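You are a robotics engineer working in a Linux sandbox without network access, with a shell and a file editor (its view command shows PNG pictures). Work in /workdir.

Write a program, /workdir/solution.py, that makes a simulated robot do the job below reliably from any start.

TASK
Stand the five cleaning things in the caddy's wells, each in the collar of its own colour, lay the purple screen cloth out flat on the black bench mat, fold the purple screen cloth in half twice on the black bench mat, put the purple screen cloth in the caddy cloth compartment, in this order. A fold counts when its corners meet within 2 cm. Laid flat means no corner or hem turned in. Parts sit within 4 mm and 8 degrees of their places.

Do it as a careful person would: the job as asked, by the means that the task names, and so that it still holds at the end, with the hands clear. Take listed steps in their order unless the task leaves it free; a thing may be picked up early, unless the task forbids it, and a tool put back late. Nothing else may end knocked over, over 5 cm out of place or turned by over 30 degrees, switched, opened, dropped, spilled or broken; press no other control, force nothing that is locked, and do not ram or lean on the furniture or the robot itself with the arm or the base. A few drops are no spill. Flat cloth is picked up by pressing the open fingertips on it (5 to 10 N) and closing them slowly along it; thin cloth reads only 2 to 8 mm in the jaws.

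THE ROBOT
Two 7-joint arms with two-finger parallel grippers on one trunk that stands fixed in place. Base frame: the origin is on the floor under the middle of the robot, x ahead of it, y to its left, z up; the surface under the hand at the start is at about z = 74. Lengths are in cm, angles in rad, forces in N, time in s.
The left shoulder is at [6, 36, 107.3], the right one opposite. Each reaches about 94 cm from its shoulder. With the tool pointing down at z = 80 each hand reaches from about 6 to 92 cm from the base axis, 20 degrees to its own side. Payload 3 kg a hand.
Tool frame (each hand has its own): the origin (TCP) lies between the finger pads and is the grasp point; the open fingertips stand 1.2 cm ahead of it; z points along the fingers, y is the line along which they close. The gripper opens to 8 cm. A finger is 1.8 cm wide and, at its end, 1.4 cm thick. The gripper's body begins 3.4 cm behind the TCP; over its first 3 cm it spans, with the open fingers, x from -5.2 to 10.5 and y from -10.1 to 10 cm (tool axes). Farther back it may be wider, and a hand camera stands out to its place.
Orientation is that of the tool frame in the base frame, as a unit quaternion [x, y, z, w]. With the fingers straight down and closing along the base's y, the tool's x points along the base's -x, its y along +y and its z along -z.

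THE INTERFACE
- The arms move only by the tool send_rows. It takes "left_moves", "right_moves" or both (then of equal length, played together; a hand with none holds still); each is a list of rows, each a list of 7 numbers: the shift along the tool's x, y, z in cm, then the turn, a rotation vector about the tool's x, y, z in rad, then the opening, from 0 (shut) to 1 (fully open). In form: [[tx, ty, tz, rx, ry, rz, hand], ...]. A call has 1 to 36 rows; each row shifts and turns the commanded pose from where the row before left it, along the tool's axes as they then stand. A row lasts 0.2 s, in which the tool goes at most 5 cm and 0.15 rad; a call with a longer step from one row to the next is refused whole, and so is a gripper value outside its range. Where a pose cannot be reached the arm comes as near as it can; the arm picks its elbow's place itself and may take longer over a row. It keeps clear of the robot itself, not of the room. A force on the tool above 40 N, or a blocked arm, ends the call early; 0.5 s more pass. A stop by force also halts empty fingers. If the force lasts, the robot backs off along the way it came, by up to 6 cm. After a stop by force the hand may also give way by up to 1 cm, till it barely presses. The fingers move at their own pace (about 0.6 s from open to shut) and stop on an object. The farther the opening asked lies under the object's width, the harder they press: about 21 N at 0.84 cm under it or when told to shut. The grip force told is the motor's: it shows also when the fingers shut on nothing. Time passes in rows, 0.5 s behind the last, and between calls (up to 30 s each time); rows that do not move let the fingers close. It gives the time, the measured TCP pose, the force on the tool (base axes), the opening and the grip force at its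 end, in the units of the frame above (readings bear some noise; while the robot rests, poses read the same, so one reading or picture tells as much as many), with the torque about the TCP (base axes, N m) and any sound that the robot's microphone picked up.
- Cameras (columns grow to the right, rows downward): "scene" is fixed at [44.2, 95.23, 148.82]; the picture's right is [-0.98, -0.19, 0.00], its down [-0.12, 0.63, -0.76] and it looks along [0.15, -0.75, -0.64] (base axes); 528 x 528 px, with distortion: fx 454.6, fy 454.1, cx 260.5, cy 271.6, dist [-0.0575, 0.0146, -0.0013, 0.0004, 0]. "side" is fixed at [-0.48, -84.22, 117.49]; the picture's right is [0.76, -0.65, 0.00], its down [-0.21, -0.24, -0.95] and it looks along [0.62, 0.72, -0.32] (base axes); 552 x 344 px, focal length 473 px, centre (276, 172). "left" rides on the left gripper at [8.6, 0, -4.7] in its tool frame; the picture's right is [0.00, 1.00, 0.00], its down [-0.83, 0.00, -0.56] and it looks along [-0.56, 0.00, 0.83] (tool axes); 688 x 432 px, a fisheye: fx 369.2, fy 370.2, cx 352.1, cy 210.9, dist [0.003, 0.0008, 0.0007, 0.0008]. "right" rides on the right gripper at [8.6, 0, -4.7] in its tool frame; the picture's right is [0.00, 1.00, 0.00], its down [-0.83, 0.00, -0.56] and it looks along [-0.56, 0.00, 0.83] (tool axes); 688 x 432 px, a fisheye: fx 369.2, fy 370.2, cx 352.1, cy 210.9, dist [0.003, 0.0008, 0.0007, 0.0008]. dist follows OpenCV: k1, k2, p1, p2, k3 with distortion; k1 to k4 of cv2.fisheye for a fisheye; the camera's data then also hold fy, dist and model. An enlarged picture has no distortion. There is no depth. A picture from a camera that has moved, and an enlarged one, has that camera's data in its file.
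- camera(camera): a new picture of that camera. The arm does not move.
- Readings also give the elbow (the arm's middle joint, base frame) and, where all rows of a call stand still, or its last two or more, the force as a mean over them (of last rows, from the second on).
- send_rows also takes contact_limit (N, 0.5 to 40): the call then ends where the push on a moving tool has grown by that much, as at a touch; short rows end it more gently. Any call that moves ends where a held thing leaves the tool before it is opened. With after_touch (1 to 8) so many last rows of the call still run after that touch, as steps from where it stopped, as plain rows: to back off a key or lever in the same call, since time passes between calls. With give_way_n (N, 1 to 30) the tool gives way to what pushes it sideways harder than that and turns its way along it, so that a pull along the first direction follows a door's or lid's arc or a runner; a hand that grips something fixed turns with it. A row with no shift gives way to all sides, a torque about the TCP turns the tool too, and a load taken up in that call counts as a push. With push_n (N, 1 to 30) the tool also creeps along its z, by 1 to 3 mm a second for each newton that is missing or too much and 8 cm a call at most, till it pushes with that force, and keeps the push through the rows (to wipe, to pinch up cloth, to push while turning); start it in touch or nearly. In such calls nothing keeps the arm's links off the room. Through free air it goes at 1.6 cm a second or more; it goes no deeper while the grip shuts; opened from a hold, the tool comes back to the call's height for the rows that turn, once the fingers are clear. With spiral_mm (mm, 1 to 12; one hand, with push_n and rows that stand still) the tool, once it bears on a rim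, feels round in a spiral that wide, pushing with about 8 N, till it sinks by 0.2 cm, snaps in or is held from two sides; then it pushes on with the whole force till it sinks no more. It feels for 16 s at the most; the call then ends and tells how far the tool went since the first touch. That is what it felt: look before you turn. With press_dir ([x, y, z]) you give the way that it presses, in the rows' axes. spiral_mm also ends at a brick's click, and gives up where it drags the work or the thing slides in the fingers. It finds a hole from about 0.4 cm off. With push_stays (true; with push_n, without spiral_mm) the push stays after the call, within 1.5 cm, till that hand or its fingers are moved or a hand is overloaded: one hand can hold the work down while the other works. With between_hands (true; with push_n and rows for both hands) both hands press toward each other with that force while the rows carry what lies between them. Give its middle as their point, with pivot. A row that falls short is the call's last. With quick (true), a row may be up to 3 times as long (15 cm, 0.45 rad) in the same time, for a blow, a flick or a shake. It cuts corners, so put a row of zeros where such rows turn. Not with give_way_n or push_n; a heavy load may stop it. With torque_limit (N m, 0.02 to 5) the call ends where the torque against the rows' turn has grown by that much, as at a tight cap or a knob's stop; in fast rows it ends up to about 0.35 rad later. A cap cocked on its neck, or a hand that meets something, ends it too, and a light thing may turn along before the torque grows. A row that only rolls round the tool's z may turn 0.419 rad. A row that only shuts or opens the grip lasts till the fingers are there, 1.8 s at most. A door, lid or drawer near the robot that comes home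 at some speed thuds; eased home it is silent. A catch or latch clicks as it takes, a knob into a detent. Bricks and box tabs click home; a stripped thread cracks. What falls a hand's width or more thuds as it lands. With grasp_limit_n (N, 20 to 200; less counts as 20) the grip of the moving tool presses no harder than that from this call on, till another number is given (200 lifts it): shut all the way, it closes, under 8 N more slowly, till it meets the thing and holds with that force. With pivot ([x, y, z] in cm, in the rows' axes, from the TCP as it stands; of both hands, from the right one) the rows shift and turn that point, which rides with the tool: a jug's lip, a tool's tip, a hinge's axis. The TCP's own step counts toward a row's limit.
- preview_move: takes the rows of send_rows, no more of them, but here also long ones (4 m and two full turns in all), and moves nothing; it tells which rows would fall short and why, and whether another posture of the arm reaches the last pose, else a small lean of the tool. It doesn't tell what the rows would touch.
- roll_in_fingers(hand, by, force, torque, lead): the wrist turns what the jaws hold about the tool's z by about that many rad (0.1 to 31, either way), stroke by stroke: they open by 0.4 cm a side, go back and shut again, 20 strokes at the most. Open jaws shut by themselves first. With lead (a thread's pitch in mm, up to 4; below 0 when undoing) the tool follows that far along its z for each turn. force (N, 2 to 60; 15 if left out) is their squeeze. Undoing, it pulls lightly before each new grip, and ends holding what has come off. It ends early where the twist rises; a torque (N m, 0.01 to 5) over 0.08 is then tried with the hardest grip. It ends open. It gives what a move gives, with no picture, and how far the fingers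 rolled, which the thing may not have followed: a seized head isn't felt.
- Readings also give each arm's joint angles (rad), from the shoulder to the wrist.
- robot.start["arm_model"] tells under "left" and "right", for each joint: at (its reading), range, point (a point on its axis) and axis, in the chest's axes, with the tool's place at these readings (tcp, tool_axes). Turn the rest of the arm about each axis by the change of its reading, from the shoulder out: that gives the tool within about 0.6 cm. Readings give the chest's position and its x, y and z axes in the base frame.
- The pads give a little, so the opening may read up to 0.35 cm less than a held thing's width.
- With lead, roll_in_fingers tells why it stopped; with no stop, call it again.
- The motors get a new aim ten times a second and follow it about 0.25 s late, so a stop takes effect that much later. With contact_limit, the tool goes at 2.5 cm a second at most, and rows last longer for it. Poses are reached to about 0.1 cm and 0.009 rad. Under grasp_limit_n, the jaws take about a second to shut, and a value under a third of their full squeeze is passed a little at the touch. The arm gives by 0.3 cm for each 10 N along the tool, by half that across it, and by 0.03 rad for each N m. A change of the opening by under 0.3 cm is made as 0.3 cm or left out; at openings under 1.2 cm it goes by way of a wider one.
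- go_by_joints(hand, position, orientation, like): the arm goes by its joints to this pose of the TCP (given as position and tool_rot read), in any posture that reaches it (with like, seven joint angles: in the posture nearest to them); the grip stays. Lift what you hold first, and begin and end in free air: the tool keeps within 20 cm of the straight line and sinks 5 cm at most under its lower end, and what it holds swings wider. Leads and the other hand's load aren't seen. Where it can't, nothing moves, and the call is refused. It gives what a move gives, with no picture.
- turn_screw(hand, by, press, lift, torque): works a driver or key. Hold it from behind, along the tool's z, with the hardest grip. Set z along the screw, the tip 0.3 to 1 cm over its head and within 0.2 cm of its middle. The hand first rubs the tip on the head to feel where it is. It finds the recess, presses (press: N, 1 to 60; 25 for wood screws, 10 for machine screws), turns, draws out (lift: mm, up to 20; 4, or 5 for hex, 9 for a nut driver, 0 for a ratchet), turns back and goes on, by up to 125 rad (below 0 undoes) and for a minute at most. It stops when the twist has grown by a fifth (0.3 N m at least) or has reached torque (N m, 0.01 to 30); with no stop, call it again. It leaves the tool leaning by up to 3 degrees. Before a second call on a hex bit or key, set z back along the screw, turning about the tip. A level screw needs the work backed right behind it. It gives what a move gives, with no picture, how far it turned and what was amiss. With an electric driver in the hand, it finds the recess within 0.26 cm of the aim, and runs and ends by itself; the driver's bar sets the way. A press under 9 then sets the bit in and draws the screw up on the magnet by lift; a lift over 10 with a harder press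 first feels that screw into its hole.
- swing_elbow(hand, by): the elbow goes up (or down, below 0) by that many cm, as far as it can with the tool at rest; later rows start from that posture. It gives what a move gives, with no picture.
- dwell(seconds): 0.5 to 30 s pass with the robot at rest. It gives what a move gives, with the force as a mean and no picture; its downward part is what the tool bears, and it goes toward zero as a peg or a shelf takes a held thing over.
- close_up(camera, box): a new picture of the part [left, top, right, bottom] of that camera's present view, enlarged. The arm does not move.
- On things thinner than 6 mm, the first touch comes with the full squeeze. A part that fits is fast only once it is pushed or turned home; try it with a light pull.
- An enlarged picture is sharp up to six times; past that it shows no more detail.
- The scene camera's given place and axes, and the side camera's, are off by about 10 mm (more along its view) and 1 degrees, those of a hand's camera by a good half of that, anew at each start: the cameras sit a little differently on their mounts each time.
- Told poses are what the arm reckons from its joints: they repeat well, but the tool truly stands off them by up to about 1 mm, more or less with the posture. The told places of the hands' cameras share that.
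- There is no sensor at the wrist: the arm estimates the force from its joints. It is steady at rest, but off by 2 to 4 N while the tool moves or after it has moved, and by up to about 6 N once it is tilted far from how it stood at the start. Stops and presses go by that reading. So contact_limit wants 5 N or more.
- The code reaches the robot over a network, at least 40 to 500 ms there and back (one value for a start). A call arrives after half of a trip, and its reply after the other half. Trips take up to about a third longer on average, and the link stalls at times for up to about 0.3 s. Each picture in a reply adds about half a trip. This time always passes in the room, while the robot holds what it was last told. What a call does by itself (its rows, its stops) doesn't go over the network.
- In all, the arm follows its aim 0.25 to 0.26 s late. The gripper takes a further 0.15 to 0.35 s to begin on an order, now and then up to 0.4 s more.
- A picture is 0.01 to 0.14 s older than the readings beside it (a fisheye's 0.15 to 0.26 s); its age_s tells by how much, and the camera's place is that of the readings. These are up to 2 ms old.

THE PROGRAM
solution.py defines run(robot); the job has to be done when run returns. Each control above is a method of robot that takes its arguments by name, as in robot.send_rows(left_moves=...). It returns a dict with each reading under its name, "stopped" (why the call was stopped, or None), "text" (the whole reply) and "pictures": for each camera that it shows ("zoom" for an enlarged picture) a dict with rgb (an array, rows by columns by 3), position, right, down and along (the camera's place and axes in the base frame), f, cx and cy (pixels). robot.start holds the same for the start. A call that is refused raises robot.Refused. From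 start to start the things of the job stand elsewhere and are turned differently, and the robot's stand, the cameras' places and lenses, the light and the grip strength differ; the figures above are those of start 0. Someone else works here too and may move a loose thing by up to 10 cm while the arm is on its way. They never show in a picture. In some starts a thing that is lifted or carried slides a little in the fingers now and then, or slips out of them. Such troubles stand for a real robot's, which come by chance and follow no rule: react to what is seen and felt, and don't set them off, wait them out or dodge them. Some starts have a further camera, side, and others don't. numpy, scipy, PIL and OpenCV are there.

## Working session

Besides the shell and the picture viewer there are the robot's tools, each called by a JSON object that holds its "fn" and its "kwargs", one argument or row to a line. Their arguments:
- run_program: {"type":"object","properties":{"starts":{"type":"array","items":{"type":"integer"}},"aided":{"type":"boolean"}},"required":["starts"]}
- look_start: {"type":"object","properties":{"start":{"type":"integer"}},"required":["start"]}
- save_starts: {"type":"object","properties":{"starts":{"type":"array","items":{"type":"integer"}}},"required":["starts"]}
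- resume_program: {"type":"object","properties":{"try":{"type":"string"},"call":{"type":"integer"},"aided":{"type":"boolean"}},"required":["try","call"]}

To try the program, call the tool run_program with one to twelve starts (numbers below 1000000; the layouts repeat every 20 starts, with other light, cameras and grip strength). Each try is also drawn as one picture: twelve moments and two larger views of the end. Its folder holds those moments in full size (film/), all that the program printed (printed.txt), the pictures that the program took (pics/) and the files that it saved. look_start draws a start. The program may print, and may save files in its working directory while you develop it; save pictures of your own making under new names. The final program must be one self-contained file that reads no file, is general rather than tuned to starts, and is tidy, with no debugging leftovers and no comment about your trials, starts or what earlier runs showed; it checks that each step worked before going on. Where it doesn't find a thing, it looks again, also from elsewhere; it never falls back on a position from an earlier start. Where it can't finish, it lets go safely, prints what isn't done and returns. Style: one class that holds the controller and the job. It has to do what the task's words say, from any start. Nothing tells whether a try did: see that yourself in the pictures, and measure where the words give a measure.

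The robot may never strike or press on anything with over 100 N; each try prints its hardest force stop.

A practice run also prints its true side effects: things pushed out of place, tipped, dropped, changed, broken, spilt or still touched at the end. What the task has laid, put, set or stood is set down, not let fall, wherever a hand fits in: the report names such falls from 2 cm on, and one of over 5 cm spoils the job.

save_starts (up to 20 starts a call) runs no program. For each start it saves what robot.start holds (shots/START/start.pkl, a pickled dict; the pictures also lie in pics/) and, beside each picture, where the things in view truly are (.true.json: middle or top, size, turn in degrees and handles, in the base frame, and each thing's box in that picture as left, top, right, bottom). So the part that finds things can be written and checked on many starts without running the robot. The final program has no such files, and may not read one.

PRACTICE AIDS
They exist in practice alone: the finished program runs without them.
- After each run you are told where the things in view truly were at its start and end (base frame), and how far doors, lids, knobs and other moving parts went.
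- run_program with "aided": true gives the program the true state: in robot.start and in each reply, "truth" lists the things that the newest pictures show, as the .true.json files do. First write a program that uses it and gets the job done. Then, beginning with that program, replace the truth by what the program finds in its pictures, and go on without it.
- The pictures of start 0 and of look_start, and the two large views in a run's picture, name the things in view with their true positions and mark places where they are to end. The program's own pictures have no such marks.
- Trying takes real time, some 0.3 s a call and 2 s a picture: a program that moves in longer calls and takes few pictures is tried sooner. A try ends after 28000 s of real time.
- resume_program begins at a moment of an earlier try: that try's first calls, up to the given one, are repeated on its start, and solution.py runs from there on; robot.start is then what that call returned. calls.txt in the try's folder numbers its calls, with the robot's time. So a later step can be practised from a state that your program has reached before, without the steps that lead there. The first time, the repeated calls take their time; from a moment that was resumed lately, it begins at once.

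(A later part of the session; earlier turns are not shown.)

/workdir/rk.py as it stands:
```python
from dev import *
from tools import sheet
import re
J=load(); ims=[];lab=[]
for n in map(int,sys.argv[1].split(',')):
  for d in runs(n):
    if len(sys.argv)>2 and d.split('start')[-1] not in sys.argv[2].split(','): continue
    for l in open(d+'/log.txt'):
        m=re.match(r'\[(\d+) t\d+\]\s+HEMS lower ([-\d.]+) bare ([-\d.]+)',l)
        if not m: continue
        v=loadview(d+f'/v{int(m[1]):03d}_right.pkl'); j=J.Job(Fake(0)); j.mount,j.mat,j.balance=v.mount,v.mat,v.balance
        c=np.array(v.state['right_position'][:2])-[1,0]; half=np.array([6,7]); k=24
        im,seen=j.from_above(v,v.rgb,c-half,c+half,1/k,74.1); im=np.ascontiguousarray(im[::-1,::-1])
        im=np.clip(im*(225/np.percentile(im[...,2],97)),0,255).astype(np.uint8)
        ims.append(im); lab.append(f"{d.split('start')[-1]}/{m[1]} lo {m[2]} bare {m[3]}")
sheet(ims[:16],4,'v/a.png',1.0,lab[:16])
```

```bash
cd /workdir && for d in runs/057_start{120,124,129,144,149,154,158}; do echo "== $d"; awk '/LAY4 strip/{p=1} /STOW done/{p=1} p&&/LAY4|HEMS|STOP|pinch|BOX|TROUBLE|widths/{print} /BOX/{p=0}' $d/log.txt | grep -v rucked | cut -c1-150 | head -34; done
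```

```text
== runs/057_start120
[384 t799]   LAY4 strip (0.1 -0.2 0.2) (0.2 31.0 0.0) (0.2 31.2 0.6) max 31.4
[391 t816]   HEMS lower 0.12 bare 1.0
[400 t842] pinch ok l 0.33 11.3 r 0.15 36.3
[403 t858]   LAY4 held (4.2 -7.2 -0.5) (0.3 0.2 0.0) (4.2 -6.4 -0.2) max 8.4
[403 t858]    widths 0.33 0.15 10.7 36.3
[411 t873] BOX 0 at [54.0, -1.3] size [19.8, 18.4] fill 0.78 gaps [1.0, 2.6, 0.8, 1.5] | open 0.29 top 76.0 d [0.3, 0.9, 7.6, 7.7, 8.3, 8.4] z 74.8
[496 t1092]   LAY4 strip (0.3 0.5 0.4) (0.1 31.4 -0.2) (0.2 31.3 0.2) max 31.4
[503 t1107]   HEMS lower 0.08 bare 1.48
[512 t1129] pinch ok l 0.18 35.9 r 0.3 35.6
[515 t1145]   LAY4 held (1.7 -0.1 0.0) (0.1 0.1 0.1) (0.7 0.2 0.6) max 1.7
[515 t1145]    widths 0.18 0.26 36.5 35.4
[523 t1160] BOX 3 at [55.8, -1.8] size [16.5, 16.0] fill 0.94 gaps [0.3, 0.2, 1.3, 0.7] | open 0.25 top 76.5 d [0.2, 0.8, 0.9, 1.2, 1.6, 1.7] z 74.7
[543 t1202] BOX 0 at [62.5, 38.8] size [16.6, 17.7] fill 0.92 gaps [1.4, 0.5, 1.2, 0.7] | open 0.27 top 76.4 d [0.2, 0.7, 1.5, 1.6, 1.7, 1.8] z 75.2
== runs/057_start124
[297 t634]   LAY4 strip (0.1 0.1 0.1) (0.1 31.5 0.0) (0.1 31.5 0.0) max 31.5
[305 t651]   HEMS lower 0.32 bare 0.88
[314 t673] pinch ok l 0.35 40.7 r 0.26 40.6
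[317 t690]   LAY4 held (0.3 0.0 0.0) (-0.1 -1.0 0.2) (-0.4 -1.1 0.1) max 1.3
[317 t690]    widths 0.19 0.29 41.0 40.9
[325 t706] BOX 0 at [55.6, -1.1] size [16.5, 17.3] fill 0.92 gaps [0.9, 0.5, 0.5, 0.2] | open 0.27 top 75.8 d [0.2, 0.4, 1.0, 1.1, 1.3, 1.4] z 74.3
[403 t897]   LAY4 strip (0.0 -0.5 0.1) (0.0 31.5 0.0) (0.2 30.8 0.1) max 32.0
[411 t914]   HEMS lower 0.04 bare 0.8
[419 t932]   HEMS lower 0.08 bare 0.84
[426 t948]   HEMS lower 0.04 bare 2.08
[435 t969] pinch ok l 0.19 41.1 r 0.22 26.1
[438 t986]   LAY4 held (0.3 -0.1 0.0) (-0.3 -0.4 0.1) (-0.5 1.4 0.3) max 1.8
[438 t986]    widths 0.19 0.26 40.7 27.5
[446 t1002] BOX 3 at [55.3, -1.6] size [16.4, 16.4] fill 0.96 gaps [0.4, 0.6, 0.4, 0.2] | open 0.26 top 75.9 d [0.3, 0.5, 0.7, 1.6, 1.8, 1.9] z 74.3
[465 t1045] BOX 3 at [62.3, 44.4] size [16.6, 16.6] fill 0.96 gaps [0.2, 0.3, 0.0, 0.3] | open 0.26 top 76.6 d [0.2, 0.5, 0.6, 1.2, 1.3, 1.6] z 75.0
== runs/057_start129
[364 t764]   LAY4 strip (0.2 -0.9 0.7) (0.0 31.4 0.0) (0.1 30.6 0.1) max 32.3
[372 t781]   HEMS lower 0.36 bare 1.28
[380 t805] pinch ok l 0.19 22.4 r 0.29 4.9
[383 t822]   LAY4 held (1.1 -0.8 -0.3) (-0.1 -0.6 0.1) (0.9 -0.3 0.2) max 1.4
[383 t822]    widths 0.19 0.42 21.8 7.9
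[393 t839] BOX 3 at [45.5, -4.2] size [16.7, 16.5] fill 0.94 gaps [0.1, 0.1, 0.8, 1.0] | open 0.25 top 75.7 d [0.6, 0.7, 0.9, 1.0, 1.3, 1.3] z 74.6
[412 t878] BOX 0 at [52.3, 33.4] size [16.1, 17.8] fill 0.94 gaps [0.9, 0.7, 1.2, 0.2] | open 0.26 top 76.9 d [0.5, 0.6, 1.4, 1.4, 1.7, 1.8] z 75.2
== runs/057_start144
[295 t678]   LAY4 strip (0.2 0.3 0.1) (0.1 31.6 0.0) (0.0 31.7 0.2) max 31.7
[303 t696]   HEMS lower 0.12 bare 0.52
[310 t713]   HEMS lower 0.04 bare 0.48
[317 t731]   HEMS lower 0.0 bare 1.04
[327 t758] pinch ok l 0.2 8.5 r 0.34 22.1
[330 t776]   LAY4 held (0.2 1.0 0.0) (-0.3 0.6 0.1) (-0.4 0.8 0.5) max 1.0
[330 t776]    widths 0.2 0.34 9.2 21.9
[339 t794] BOX 3 at [55.8, -1.4] size [16.4, 16.4] fill 0.95 gaps [0.3, 0.4, 1.1, 0.1] | open 0.27 top 76.3 d [0.4, 0.6, 0.7, 0.7, 1.0, 1.0] z 74.5
[358 t840] BOX 3 at [62.3, 44.4] size [16.5, 16.5] fill 0.96 gaps [1.2, 0.2, 0.1, 0.3] | open 0.26 top 76.7 d [0.4, 0.4, 0.5, 0.6, 0.8, 0.9] z 75.1
== runs/057_start149
[270 t624]   LAY4 strip (0.3 0.6 0.1) (0.1 31.7 0.0) (0.1 31.6 0.1) max 31.7
[278 t642]   HEMS lower 0.36 bare 1.08
[286 t666] pinch FAILED l 0.18 23.3 r 0.0 18.0
[288 t670] TROUBLE the folded cloth could not be pinched
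[293 t681] BOX 0 at [51.4, -4.5] size [16.3, 29.6] fill 0.94 gaps [1.0, 0.2, 0.2, 0.2] | open 0.45 top 77.0 d [0.8, 2.5, 26.6, 27.4, 28.8, 29.6] z 74.
[494 t1232]   LAY4 strip (-0.1 -0.1 0.2) (0.0 31.2 -0.1) (-0.2 31.6 -0.1) max 31.7
[502 t1251]   HEMS lower 0.76 bare 1.64
[511 t1275] pinch ok l 0.18 23.0 r 0.22 22.9
[514 t1292]   LAY4 held (1.3 -0.2 0.0) (-0.2 0.5 0.0) (-0.5 3.1 0.8) max 3.8
[514 t1292]    widths 0.18 0.22 22.7 22.7
[522 t1309] BOX 3 at [45.4, -4.7] size [16.1, 16.6] fill 0.93 gaps [0.3, 0.8, 0.9, 0.3] | open 0.25 top 77.5 d [0.6, 1.2, 1.7, 2.8, 3.4, 3.9] z 74.9
[541 t1353] BOX 3 at [52.2, 34.4] size [16.5, 16.5] fill 0.94 gaps [1.0, 0.2, 0.2, 0.6] | open 0.26 top 77.4 d [0.4, 0.9, 1.2, 1.2, 1.4, 2.0] z 75.2
== runs/057_start154
[269 t573]   LAY4 strip (0.2 0.2 0.4) (0.0 31.3 0.0) (-0.1 31.5 0.1) max 31.5
[276 t590]   HEMS lower 0.08 bare 1.64
[285 t620] pinch ok l 0.18 5.7 r 0.26 37.5
[288 t637]   LAY4 held (0.8 0.7 -0.1) (-0.2 0.0 0.1) (0.0 0.1 0.2) max 1.2
[288 t637]    widths 0.22 0.26 6.2 37.0
[296 t652] BOX 3 at [56.1, -1.9] size [16.6, 16.2] fill 0.97 gaps [0.3, 0.5, 1.2, 0.9] | open 0.26 top 75.8 d [0.2, 0.2, 0.2, 1.0, 1.1, 1.2] z 74.4
[315 t698] BOX 0 at [61.1, 43.5] size [17.9, 17.1] fill 0.9 gaps [1.2, 0.6, 1.7, 0.5] | open 0.26 top 76.5 d [0.3, 1.1, 1.2, 1.5, 1.8, 1.9] z 75.1
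[407 t940]   LAY4 strip (-0.3 -0.6 0.0) (-0.2 31.7 0.0) (0.0 31.0 0.1) max 32.3
[414 t957]   HEMS lower -0.04 bare 1.24
[423 t978] pinch ok l 0.18 36.9 r 0.22 26.3
[426 t994]   LAY4 held (0.5 -0.4 -0.1) (-0.1 -1.2 0.1) (0.4 -0.2 0.2) max 1.2
[426 t994]    widths 0.18 0.22 36.9 26.6
[434 t1010] BOX 3 at [56.1, -1.8] size [16.5, 16.7] fill 0.94 gaps [0.3, 0.3, 2.2, 0.9] | open 0.26 top 76.2 d [0.4, 0.5, 0.7, 1.1, 1.2, 1.3] z 74.4
[453 t1054] BOX 3 at [62.6, 43.8] size [16.7, 17.1] fill 0.94 gaps [1.3, 0.5, 1.0, 0.3] | open 0.26 top 76.5 d [0.6, 0.8, 1.1, 1.1, 1.4, 1.5] z 74.9
== runs/057_start158
[377 t828]   LAY4 strip (-0.2 -0.5 0.2) (-0.3 31.5 -0.4) (-0.2 31.1 -0.3) max 32.0
[385 t846]   HEMS lower 0.28 bare 0.8
[392 t862]   HEMS lower 0.04 bare 2.56
[400 t880] STOP stopped in row 10 (right hand): the held thing left the tool; the commanded pose is now the measured one
[402 t884] pinch ok l 0.17 42.0 r 0.19 41.8
[405 t900]   LAY4 held (-1.0 4.2 0.0) (0.0 -0.3 0.2) (1.4 0.4 0.2) max 4.6
[405 t900]    widths 0.17 0.19 42.0 41.8
[413 t916] BOX 3 at [55.4, -1.6] size [16.6, 16.3] fill 0.92 gaps [0.2, 0.7, 1.8, 0.1] | open 0.25 top 76.7 d [0.4, 1.4, 1.6, 4.3, 4.6, 4.7] z 74.3
[432 t960] BOX 0 at [62.4, 43.7] size [16.2, 17.8] fill 0.91 gaps [1.0, 0.2, 0.5, 1.0] | open 0.25 top 76.9 d [0.4, 2.4, 2.4, 4.0, 4.2, 5.3] z 74.9
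```

```bash
cd /workdir && python3 tv2.py 57 "(FOLD_AGAIN|STOW) done>>BOX" 120,124,129,149,154,158 20 11 11
```

```text
(no output)
```

View /workdir/v/a.png

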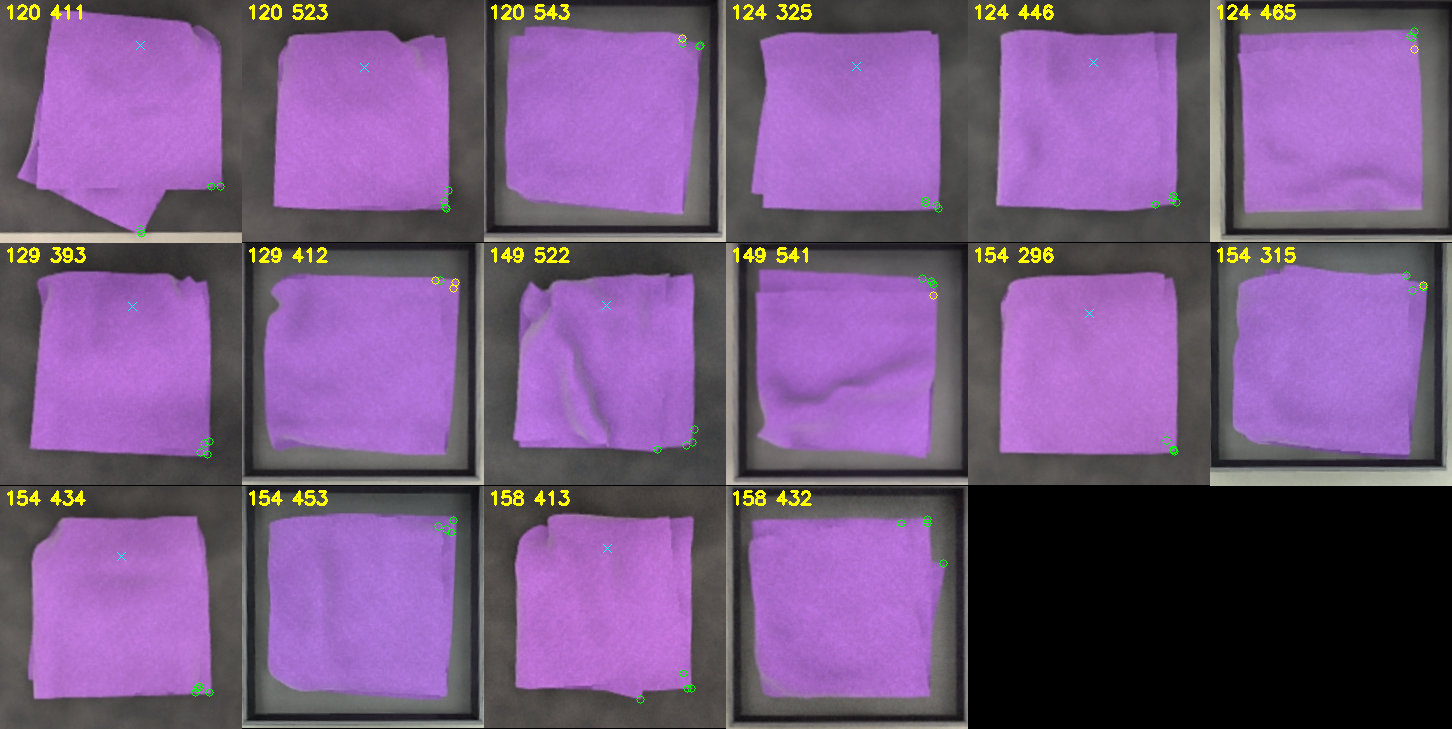

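```bash
cd /workdir && ls runs | grep -E "^03[4-8]"; for d in runs/036_*; do echo == $d; cut -c1-220 $d/log.txt | head -40; sed -n '/^def run/,$p' $d/solution.py | head -70; done
```

```text
034_start2
035_start2
036_start2
037_start2
038_start2
== runs/036_start2
[2 t175] a0 area 999 [([46.8, -15.4], 99, 1.5), ([78.7, -15.0], 90, 0.6), ([78.8, 16.0], 94, 0.9), ([47.0, 16.3], 88, 1.0)]
[2 t175]    cloth  [[78.6, -14.8, 74.1], [47.0, -15.1, 74.1], [47.1, 16.0, 74.1], [78.1, 15.4, 75.5]] 1.0 75.5
[8 t193] pinch2 [0.22, 0.21]
[10 t205]    cloth laid1 [[48.3, -15.4, 74.1], [48.6, -15.2, 74.2], [48.4, 16.2, 74.1], [48.4, 16.1, 74.1]] 0.5 76.1
[15 t217] b0 area 503 [([48.2, -15.4], 97, 1.2), ([64.1, -15.3], 93, 0.8), ([64.1, 16.0], 88, 0.6), ([48.4, 16.5], 92, 1.0)]
[15 t217]    cloth  [[48.3, -15.4, 74.1], [48.6, -15.2, 74.2], [48.4, 16.2, 74.1], [48.4, 16.1, 74.1]] 0.51 75.1
[15 t217] strip 15.49 hem [47.9, 0.58]
[21 t236] pinch2 [0.22, 0.18]
[21 t236]    cloth  [[48.6, -14.7, 74.1], [48.4, -13.1, 74.1], [48.4, 14.3, 74.1], [49.3, 16.0, 74.1]] 0.47 76.9
[24 t241]    cloth hang [[53.5, -4.7, 74.1], [49.0, -0.2, 77.2], [48.3, 1.7, 77.0], [55.7, 6.3, 74.1]] 0.13 92.8
[26 t246]    cloth graze [[53.3, -13.7, 74.3], [48.7, -11.7, 74.1], [48.0, -9.3, 74.2], [58.5, -6.0, 74.1]] 0.21 85.4
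[28 t250]    cloth laid [[54.9, -5.0, 75.9], [48.8, -0.9, 74.1], [48.2, -0.8, 74.1], [58.5, 1.8, 74.0]] 0.29 77.3
[35 t264] b5 area 304 [([48.2, -1.0], 100, 1.4), ([66.4, -2.1], 125, 3.2), ([67.6, 0.9], 130, 3.4), ([64.2, 12.7], 129, 3.2), ([48.1, 14.7], 85, 0.7)]
[35 t264]    cloth  [[54.5, -5.2, 75.1], [48.5, -0.9, 74.1], [48.2, -0.8, 74.1], [58.5, 1.8, 74.1]] 0.3 77.4
[35 t264] fold2 max corner distance 10.62
def runno():
    import os
    return int(os.path.basename(os.getcwd())[:3])
def startno():
    import os
    return int(os.getcwd().split('start')[-1].split('_')[0])
def above(j, name, hand='right', at=None, h=46):
    j.use(hand); v = j.overlook(hand, j.workplace() if at is None else at, h); j.keep(v, hand, name); sh = j.cloth_shape([v]); j.shape_log(name, sh); return sh
def touch(j, spots, gap):
    poses = {h: j.pose_at(h, j.at_height(p, BENCH + TIP + 0.6), yaw) if np.ndim(yaw) == 0 else (j.at_height(p, BENCH + TIP + 0.7), yaw) for h, (p, yaw) in spots.items()}
    if len(spots) == 2: j.move(**{h: [(j.at_height(p, 92) + [0, SIDE[h] * 17, 0], s, gap / 8)] for h, (p, s) in poses.items()})
    j.move(**{h: [(j.at_height(p, 90), s, gap / 8), (p + 3 * UP,)] for h, (p, s) in poses.items()})
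    j.move(step=0.8, options={"contact_limit": 8}, **{h: [(p,)] for h, (p, s) in poses.items()})
    j.send({h: [[0.0] * 6 + [gap / 8]] * 2 for h in spots}, push_n=6)
def pinch2(j, spots, gap):
    touch(j, spots, gap)
    closing = np.r_[gap, np.arange(gap, 1.3, -0.4), 0.9, 0.45, 0, 0]
    j.send({h: [[0.0] * 6 + [w / 8] for w in closing] for h in spots}, push_n=7)
    j.move(step=0.6, rest=1, **{h: [(j.position(h) + 1.2 * UP, None, 0.0)] for h in spots})
    j.log('pinch2', [j.width(h) for h in spots]); return j.has_cloth(*spots)
def drag(j, shifts, n=5):
    j.move(step=0.7, rest=1, options=dict(push_n=n), **{h: [(j.position(h) + [*d, 0],)] for h, d in shifts.items()})
    j.st('dragged')
    j.move(step=2.0, **{hand: [(j.at_height(j.position(hand), 89.0),)] for hand in shifts})
def quad(j, sh):
    cs = sorted(sh.corners, key=lambda c: abs(c.angle - 90))[:4]; cs.sort(key=lambda c: c.tip[0])
    near = sorted(cs[:2], key=lambda c: -c.tip[1]); far = sorted(cs[2:], key=lambda c: -c.tip[1])
    return np.array([c.tip for c in near]), np.array([c.tip for c in far])
def plough(j, h, hem, inward, gap=4.5, bite=3.0):
    yaw = j.bearing(inward) - 90
    mid = j.azimuth(h, hem) - SIDE[h] * 45
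    yaw = mid + j.wrap(yaw - mid, 180)
    touch(j, {h: (hem + inward * (bite - gap / 2), yaw)}, gap)
    ws = np.r_[gap, np.arange(gap, 1.3, -0.4), 0.9, 0.45, 0, 0]
    way = np.r_[inward, 0] @ j.orientation(h)
    j.send({h: [[*(way * dd).tolist(), 0, 0, 0, w / 8] for w, dd in zip(ws, -np.diff(np.r_[gap, ws]) / 2)]}, push_n=7)
    j.go(h, j.position(h) + 1.2 * UP, opening=0.0, step=0.6, rest=1)
    j.log('plough', j.width(h), j.position(h)); j.cl()
    return yaw
def leaning(j, yaw, toward, lean):
    a = j.heading(j.bearing(toward) - yaw)
    return (yaw, lean * a[0], lean * a[1])
def scoop(j, h, edge, y, lean=62, gap=6.0):
    X = np.array([1.0, 0]); yaw = -SIDE[h] * 90; st = leaning(j, yaw, X, lean)
    z = j.tool(*st)[:, 2]; u = np.array([-z[2], 0, z[0]])
    tcp = lambda x, zz, g=gap: np.array([edge + x, y, zz]) - TIP * z + g / 2 * u
    j.move(**{h: [(np.array([edge - 6, y, 92.]), (yaw, 0, 0), gap / 8), (tcp(-5, 82), st), (tcp(-5, 70.8),)]}, step=3)
    j.move(**{h: [(tcp(-0.6, 70.8),)]}, step=0.8, options={'contact_limit': 8})
    j.move(**{h: [(tcp(-0.6, 75.5),), (tcp(0.2, 75.5),)]}, step=0.5)
    j.move(**{h: [(tcp(0.2, 75.5, g), None, g / 8) for g in np.r_[np.arange(gap, 0.1, -0.75), 0]]}, step=1, rest=3)
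    j.log('scoop', j.width(h), j.position(h)); j.cl()
    return st
def rollgrab(j, h, pin, outward, gap=5.5, lean=0):
    yaw = j.bearing(outward) - 90
    mid = j.azimuth(h, pin) - SIDE[h] * 45
    yaw = mid + j.wrap(yaw - mid, 180)
    touch(j, {h: (pin + outward * gap / 2, yaw)}, gap)
    ws = np.r_[gap, np.arange(gap, 1.3, -0.5), 0.9, 0.45, 0, 0]
    way = np.r_[-outward, 0] @ j.orientation(h)
    j.send({h: [[*(way * dd).tolist(), 0, 0, 0, w / 8] for w, dd in zip(ws, -np.diff(np.r_[gap, ws]) / 2)]}, push_n=5)
    j.go(h, j.position(h) + 1.0 * UP, opening=0.0, step=0.6, rest=1)
    j.log('rollgrab', j.width(h), j.position(h)); j.cl()
    return yaw
def gather(j, spots, gap=8.0, end=3.6, n=12, rise=0.25):
    touch(j, spots, gap)
    for _ in range(4):
        w = max(j.width(h) for h in spots)
        if w < end + 0.4: break
        j.send({h: [[0.0] * 6 + [min(g, 8) / 8] for g in np.r_[w, np.arange(w - 0.4, end, -0.4), end, end]] for h in spots}, push_n=n)
    j.st('gathered'); j.cl()
```

```bash
cd /workdir && python3 rk.py 57 120,124,129,149,154,158,127,134
```

```text
(no output)
```

View /workdir/v/a.png

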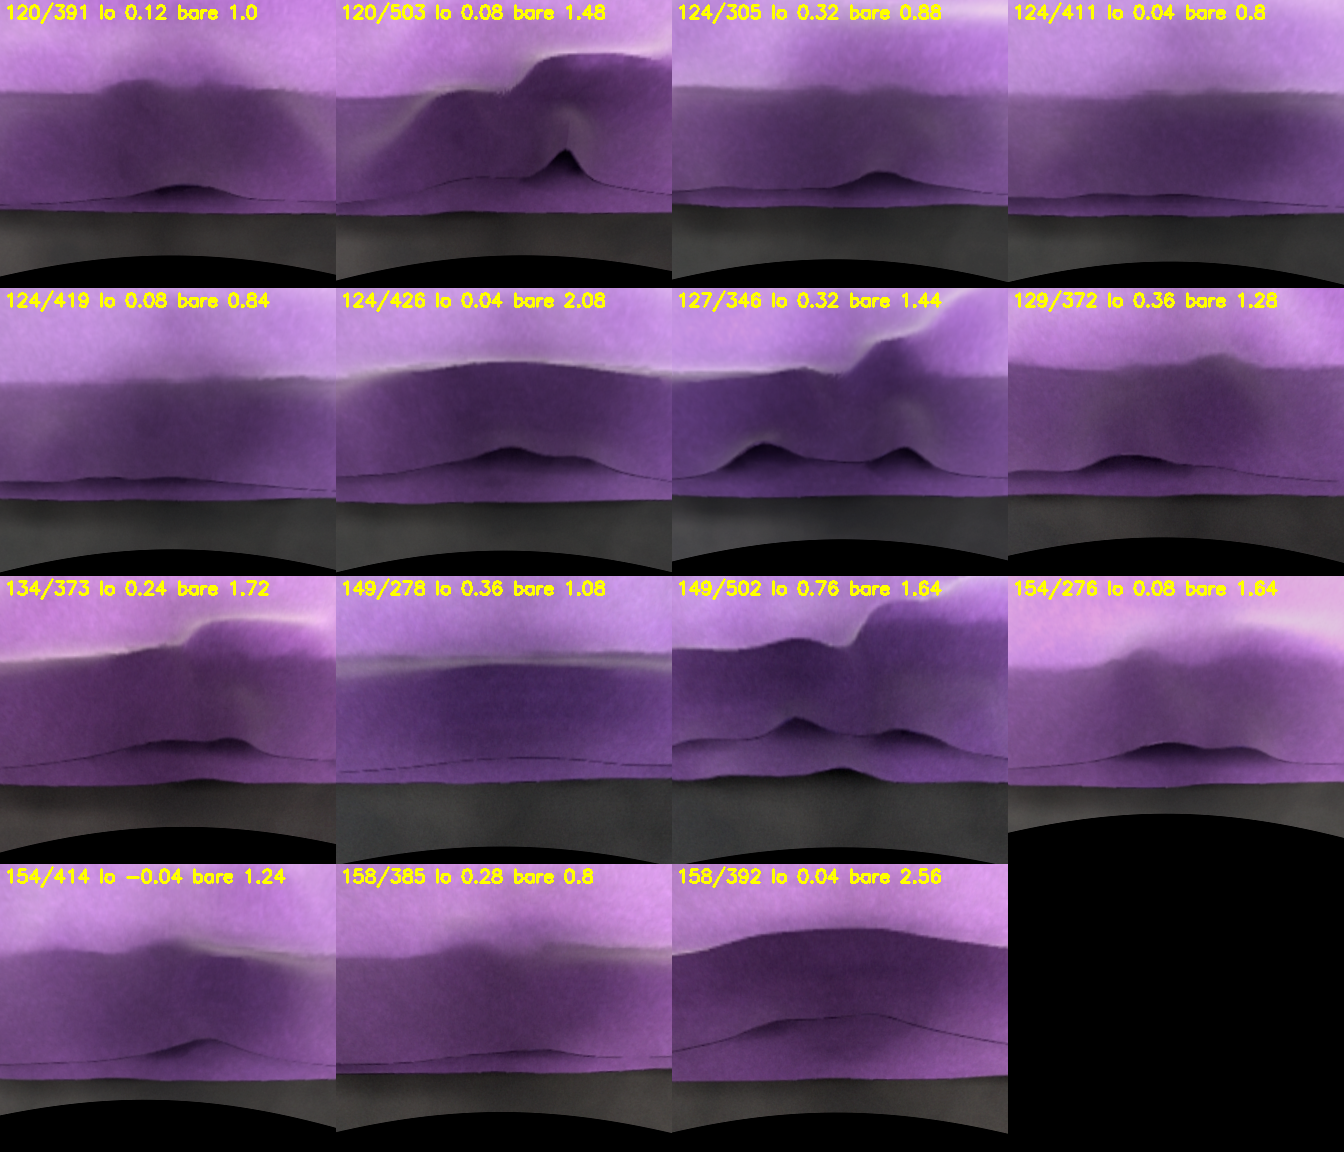

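```bash
cd /workdir; wc -l src/*.py; cat src/80_fold.py
```

```text
   86 src/00_head.py
   51 src/10_geom.py
  153 src/20_motion.py
  173 src/30_camera.py
  190 src/40_things.py
  350 src/50_stock.py
  127 src/60_clothsee.py
  272 src/70_cloth.py
  145 src/80_fold.py
   35 src/90_run.py
 1582 total

    # ------------------------------------------------------------------ folding and stowing the cloth

    def pair(self, middle, line, apart, lean=0.0, splay=(0.0, 0.0)):
        """Poses of two hands that hold a fold whose line runs from the right hand to the left one. Both lean
        their fingers by lean to the left of that line, and by splay toward each other."""
        return {h: (middle + SIDE[h] * apart / 2 * self.at_height(self.heading(line), 0.0),
                    (line - 90 - SIDE[h] * 90, pitch, -SIDE[h] * lean)) for h, pitch in zip(HANDS, splay)}

    def tow_pair(self, pairs, step=1.5):
        self.tow(step, **{h: [pair[h] for pair in pairs] for h in HANDS})

    def withdraw(self):
        """Let go of a fold and draw the fingers out along it before they are lifted, so that they take nothing along."""
        line = self.unit(self.position("left") - self.position("right"))
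        self.move(rest=3, **{h: [(self.position(h) + 0.3 * UP, None, 3.0 / 8)] for h in HANDS})
        self.move(step=1.0, **{h: [(self.position(h) + SIDE[h] * 3.5 * line + UP,)] for h in HANDS})
        self.lift_off(*HANDS)

    def fold_once(self, box):
        """Lift the flat cloth by the line across its middle and draw it, doubled, over the bench's edge onto the mat."""
        line = self.bearing(box.leftward)
        poses = {h: (self.side(box, SIDE[h] * box.leftward) - SIDE[h] * 2.0 * box.leftward, (line - 90 - SIDE[h] * 90, 0, 0))
                 for h in HANDS}
        self.hover(poses, 4.5)
        self.check(self.pinch(poses, 4.5), "the cloth's sides could not be pinched")
        apart, middle = self.apart(), (self.position("left") + self.position("right")) / 2
        self.tow_pair([self.pair(self.at_height(middle, 93.0), line, apart)])
        self.draw_over_edge(apart, -3.0, max(21.5, 58.5 - self.spot(0)[0]))

    def draw_over_edge(self, apart, start, end, splay=(0.0, 0.0)):
        """Lower a hanging fold before the bench and draw it over the edge onto the mat, from one depth to
        another, so that its own weight keeps both halves smooth."""
        way = ((start, 93.0, 10), (start, 83.0, 12), (5, 77.5, 12), (9, 76.3, 22), (end, 76.0, 22))
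        self.tow_pair([self.pair(self.spot(depth, 0, height), self.mat[2] + 90, apart, lean, splay) for depth, height, lean in way])
        self.withdraw()
        self.cloth_place = self.spot(end - 6.5)[:2]

    def bare_lower_hem(self, box):
        """Ruck up the upper layer behind the open hem until a strip of the lower one is bare, as a pinch holds
        only the layer that it stands on. Returns the place for that pinch."""
        hem, line = self.side(box, -box.inward), self.bearing(box.inward)
        self.use("right")
        bare = 0.0
        for ruck in (2.4, 2.0, 2.6):
            poses = {"right": (hem + 4.1 * box.inward, (line + 90, 0, 0))}
            self.hover(poses, 4.5)
            self.touch(poses, 4.5, 5)
            self.gather(poses, 4.5, 4.5 - ruck, 5, box.inward)
            self.move(step=1.5, rest=2, right=[(self.at_height(self.position("right"), 83.0),), (self.at_height(hem + 4 * box.inward, 83.0), (line, 18))])
            lower, upper = self.hems(self.look("right"), hem, box.inward)
            hem, before, bare = hem + lower * box.inward, bare, upper - lower
            if bare > 0.85 or bare < before - 0.3:
                break
        self.lift_off("right")
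        return hem + 0.9 * box.inward

    def fold_again(self, box):
        """Lift the folded strip by the line across its middle and draw it, doubled again, onto the mat."""
        line = self.bearing(box.inward)
        poses = {"left": (self.side(box, box.inward) - 1.3 * box.inward, (line - 180, 10, 0)),
                 "right": (self.bare_lower_hem(box), (line, 18, 0))}
        self.hover(poses, 4.5)
        self.check(self.pinch(poses, 4.5), "the folded cloth could not be pinched")
        apart, middle = self.apart(), (self.position("left") + self.position("right")) / 2
        self.tow_pair([self.pair(self.at_height(middle, 93.0), turned, apart, 0, (10, 15)) for turned in np.linspace(line + 10, 90, 9)])
        self.draw_over_edge(apart, max(-5.5, 27.0 - self.spot(0)[0]), 21.5, (10, 15))
        self.part()

    def in_compartment(self, across, height):
        return self.at_height(self.placed(self.caddy, COMPARTMENT, across), height)

    def grip_roll(self, place, lean):
        """Pinch the packet's last fold, leaning so that one finger runs on the mat and the other stands on the cloth."""
        shape = self.overlook("left", place, 30.0)
        self.check(shape and self.form(self.rectangle(shape), 1.0) == 3, "the packet no longer lay as it was left")
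        box = self.rectangle(shape)
        poses = {"left": (self.side(box, box.inward) + (lean / 15 - 0.7) * box.inward, (self.bearing(box.inward) - 90, 0, -lean))}
        self.hover(poses, 4.0)
        return self.pinch(poses, 4.0, 7, -box.inward)

    def stow(self, box):
        """Grip the packet by its last fold and trail it round, over the caddy's wall, into the compartment."""
        self.locate_caddy()
        self.check(any(self.grip_roll(box.middle, lean) for lean in (8, 13, 5, 10)), "the packet could not be gripped")
        start, yaw = self.position("left"), self.caddy[2]
        bend = [(self.at_height(start + [ahead, aside, 0], height), (yaw + turned - 90, 0, -12))
                for ahead, aside, height, turned in ((1.5, 0, 79.0, 0), (4, 2, 80.0, 22), (5, 6, 80.5, 48), (4.5, 11, 81.0, 72))]
        run = [(self.in_compartment(across, height), (yaw, 0, -12)) for across, height in ((-14, 81.3), (-8, 82.0), (2, 79.0), (7.3, 77.0))]
        self.tow(1.2, left=bend + run)
        self.go("left", self.in_compartment(6.5, 77.0), None, 0.2, rest=3)
        self.lift_off("left")
        self.cloth_place = self.in_compartment(0, BENCH)[:2]

    def shown(self, box, slack):
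        """How many of the cloth's steps look done."""
        if self.within([*self.in_compartment(0, BENCH)[:2], self.caddy[2]], box.shape.points, 10.2).all():
            return 4 if 15.0 < box.size.min() and box.size.max() < 18.2 + slack and box.filled > 0.89 - slack / 20 else 0
        return self.form(box, slack) if self.within(self.mat, box.shape.points, MAT / 2 + 0.2).all() else 0

    def next_step(self, box, tried):
        """The step that follows from how the cloth lies, or None where it has to be laid out anew."""
        flat = self.form(box, 1.5) == 1
        depths = box.shape.points[:, 0] - self.spot(0)[0]
        if depths.min() < (2.8 if flat else 0.8) and depths.max() < (36 if flat else 33) and tried.count(self.draw_back) < 2:
            return self.draw_back
        if flat and box.gaps.max() > (0.8, 1.1, np.inf)[tried.count(self.smooth)]:
            return self.smooth
        step = (None, self.fold_once, self.fold_again, self.stow)[self.stage]
        return step if tried.count(step) < 2 else None

    def spread(self, shape, attempt):
        """Lay the cloth out: by a whole hem where one shows, else from a free corner, else from a heap.
        Neither of the first two is tried more than a few times running."""
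        ends = self.hem_ends(shape) if shape.area > 450 and self.ways.count("hem") < 3 else None
        corner = self.best_corner(shape) if attempt and self.ways.count("corner") < 3 else None
        self.ways = [*self.ways[-2:], "hem" if ends else "corner" if corner else "heap"]
        if ends:
            self.take_hem(ends)
        else:
            self.hold_across(corner or self.toss(shape, attempt))
            self.hold_along()
        self.lay()

    def do_cloth(self):
        """Look at the cloth and do what follows from how it lies, until it is stowed."""
        attempts, tried, step = 0, [], None
        while True:
            box = self.rectangle(self.find_cloth(34.0 if step in (self.fold_once, self.fold_again, self.stow) else 46.0))
            shown = self.shown(box, np.clip(0.06 * (attempts - 5), 0.0, 0.8))
            self.stage = shown if shown <= self.stage + 1 else 0
            if self.stage == len(CLOTH_STEPS):
                return
            step = self.next_step(box, tried)
            self.check(step or attempts < 30, "the cloth did not come to lie as it should")
            try:
                if step:
                    tried.append(step)
                    step(box)
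                else:
                    attempts, tried, self.stage = attempts + 1, [], 0
                    self.spread(box.shape, attempts - 1)
            except Unfinished as trouble:
                print(f"Trying again, as {trouble}.")
                self.let_down()
```

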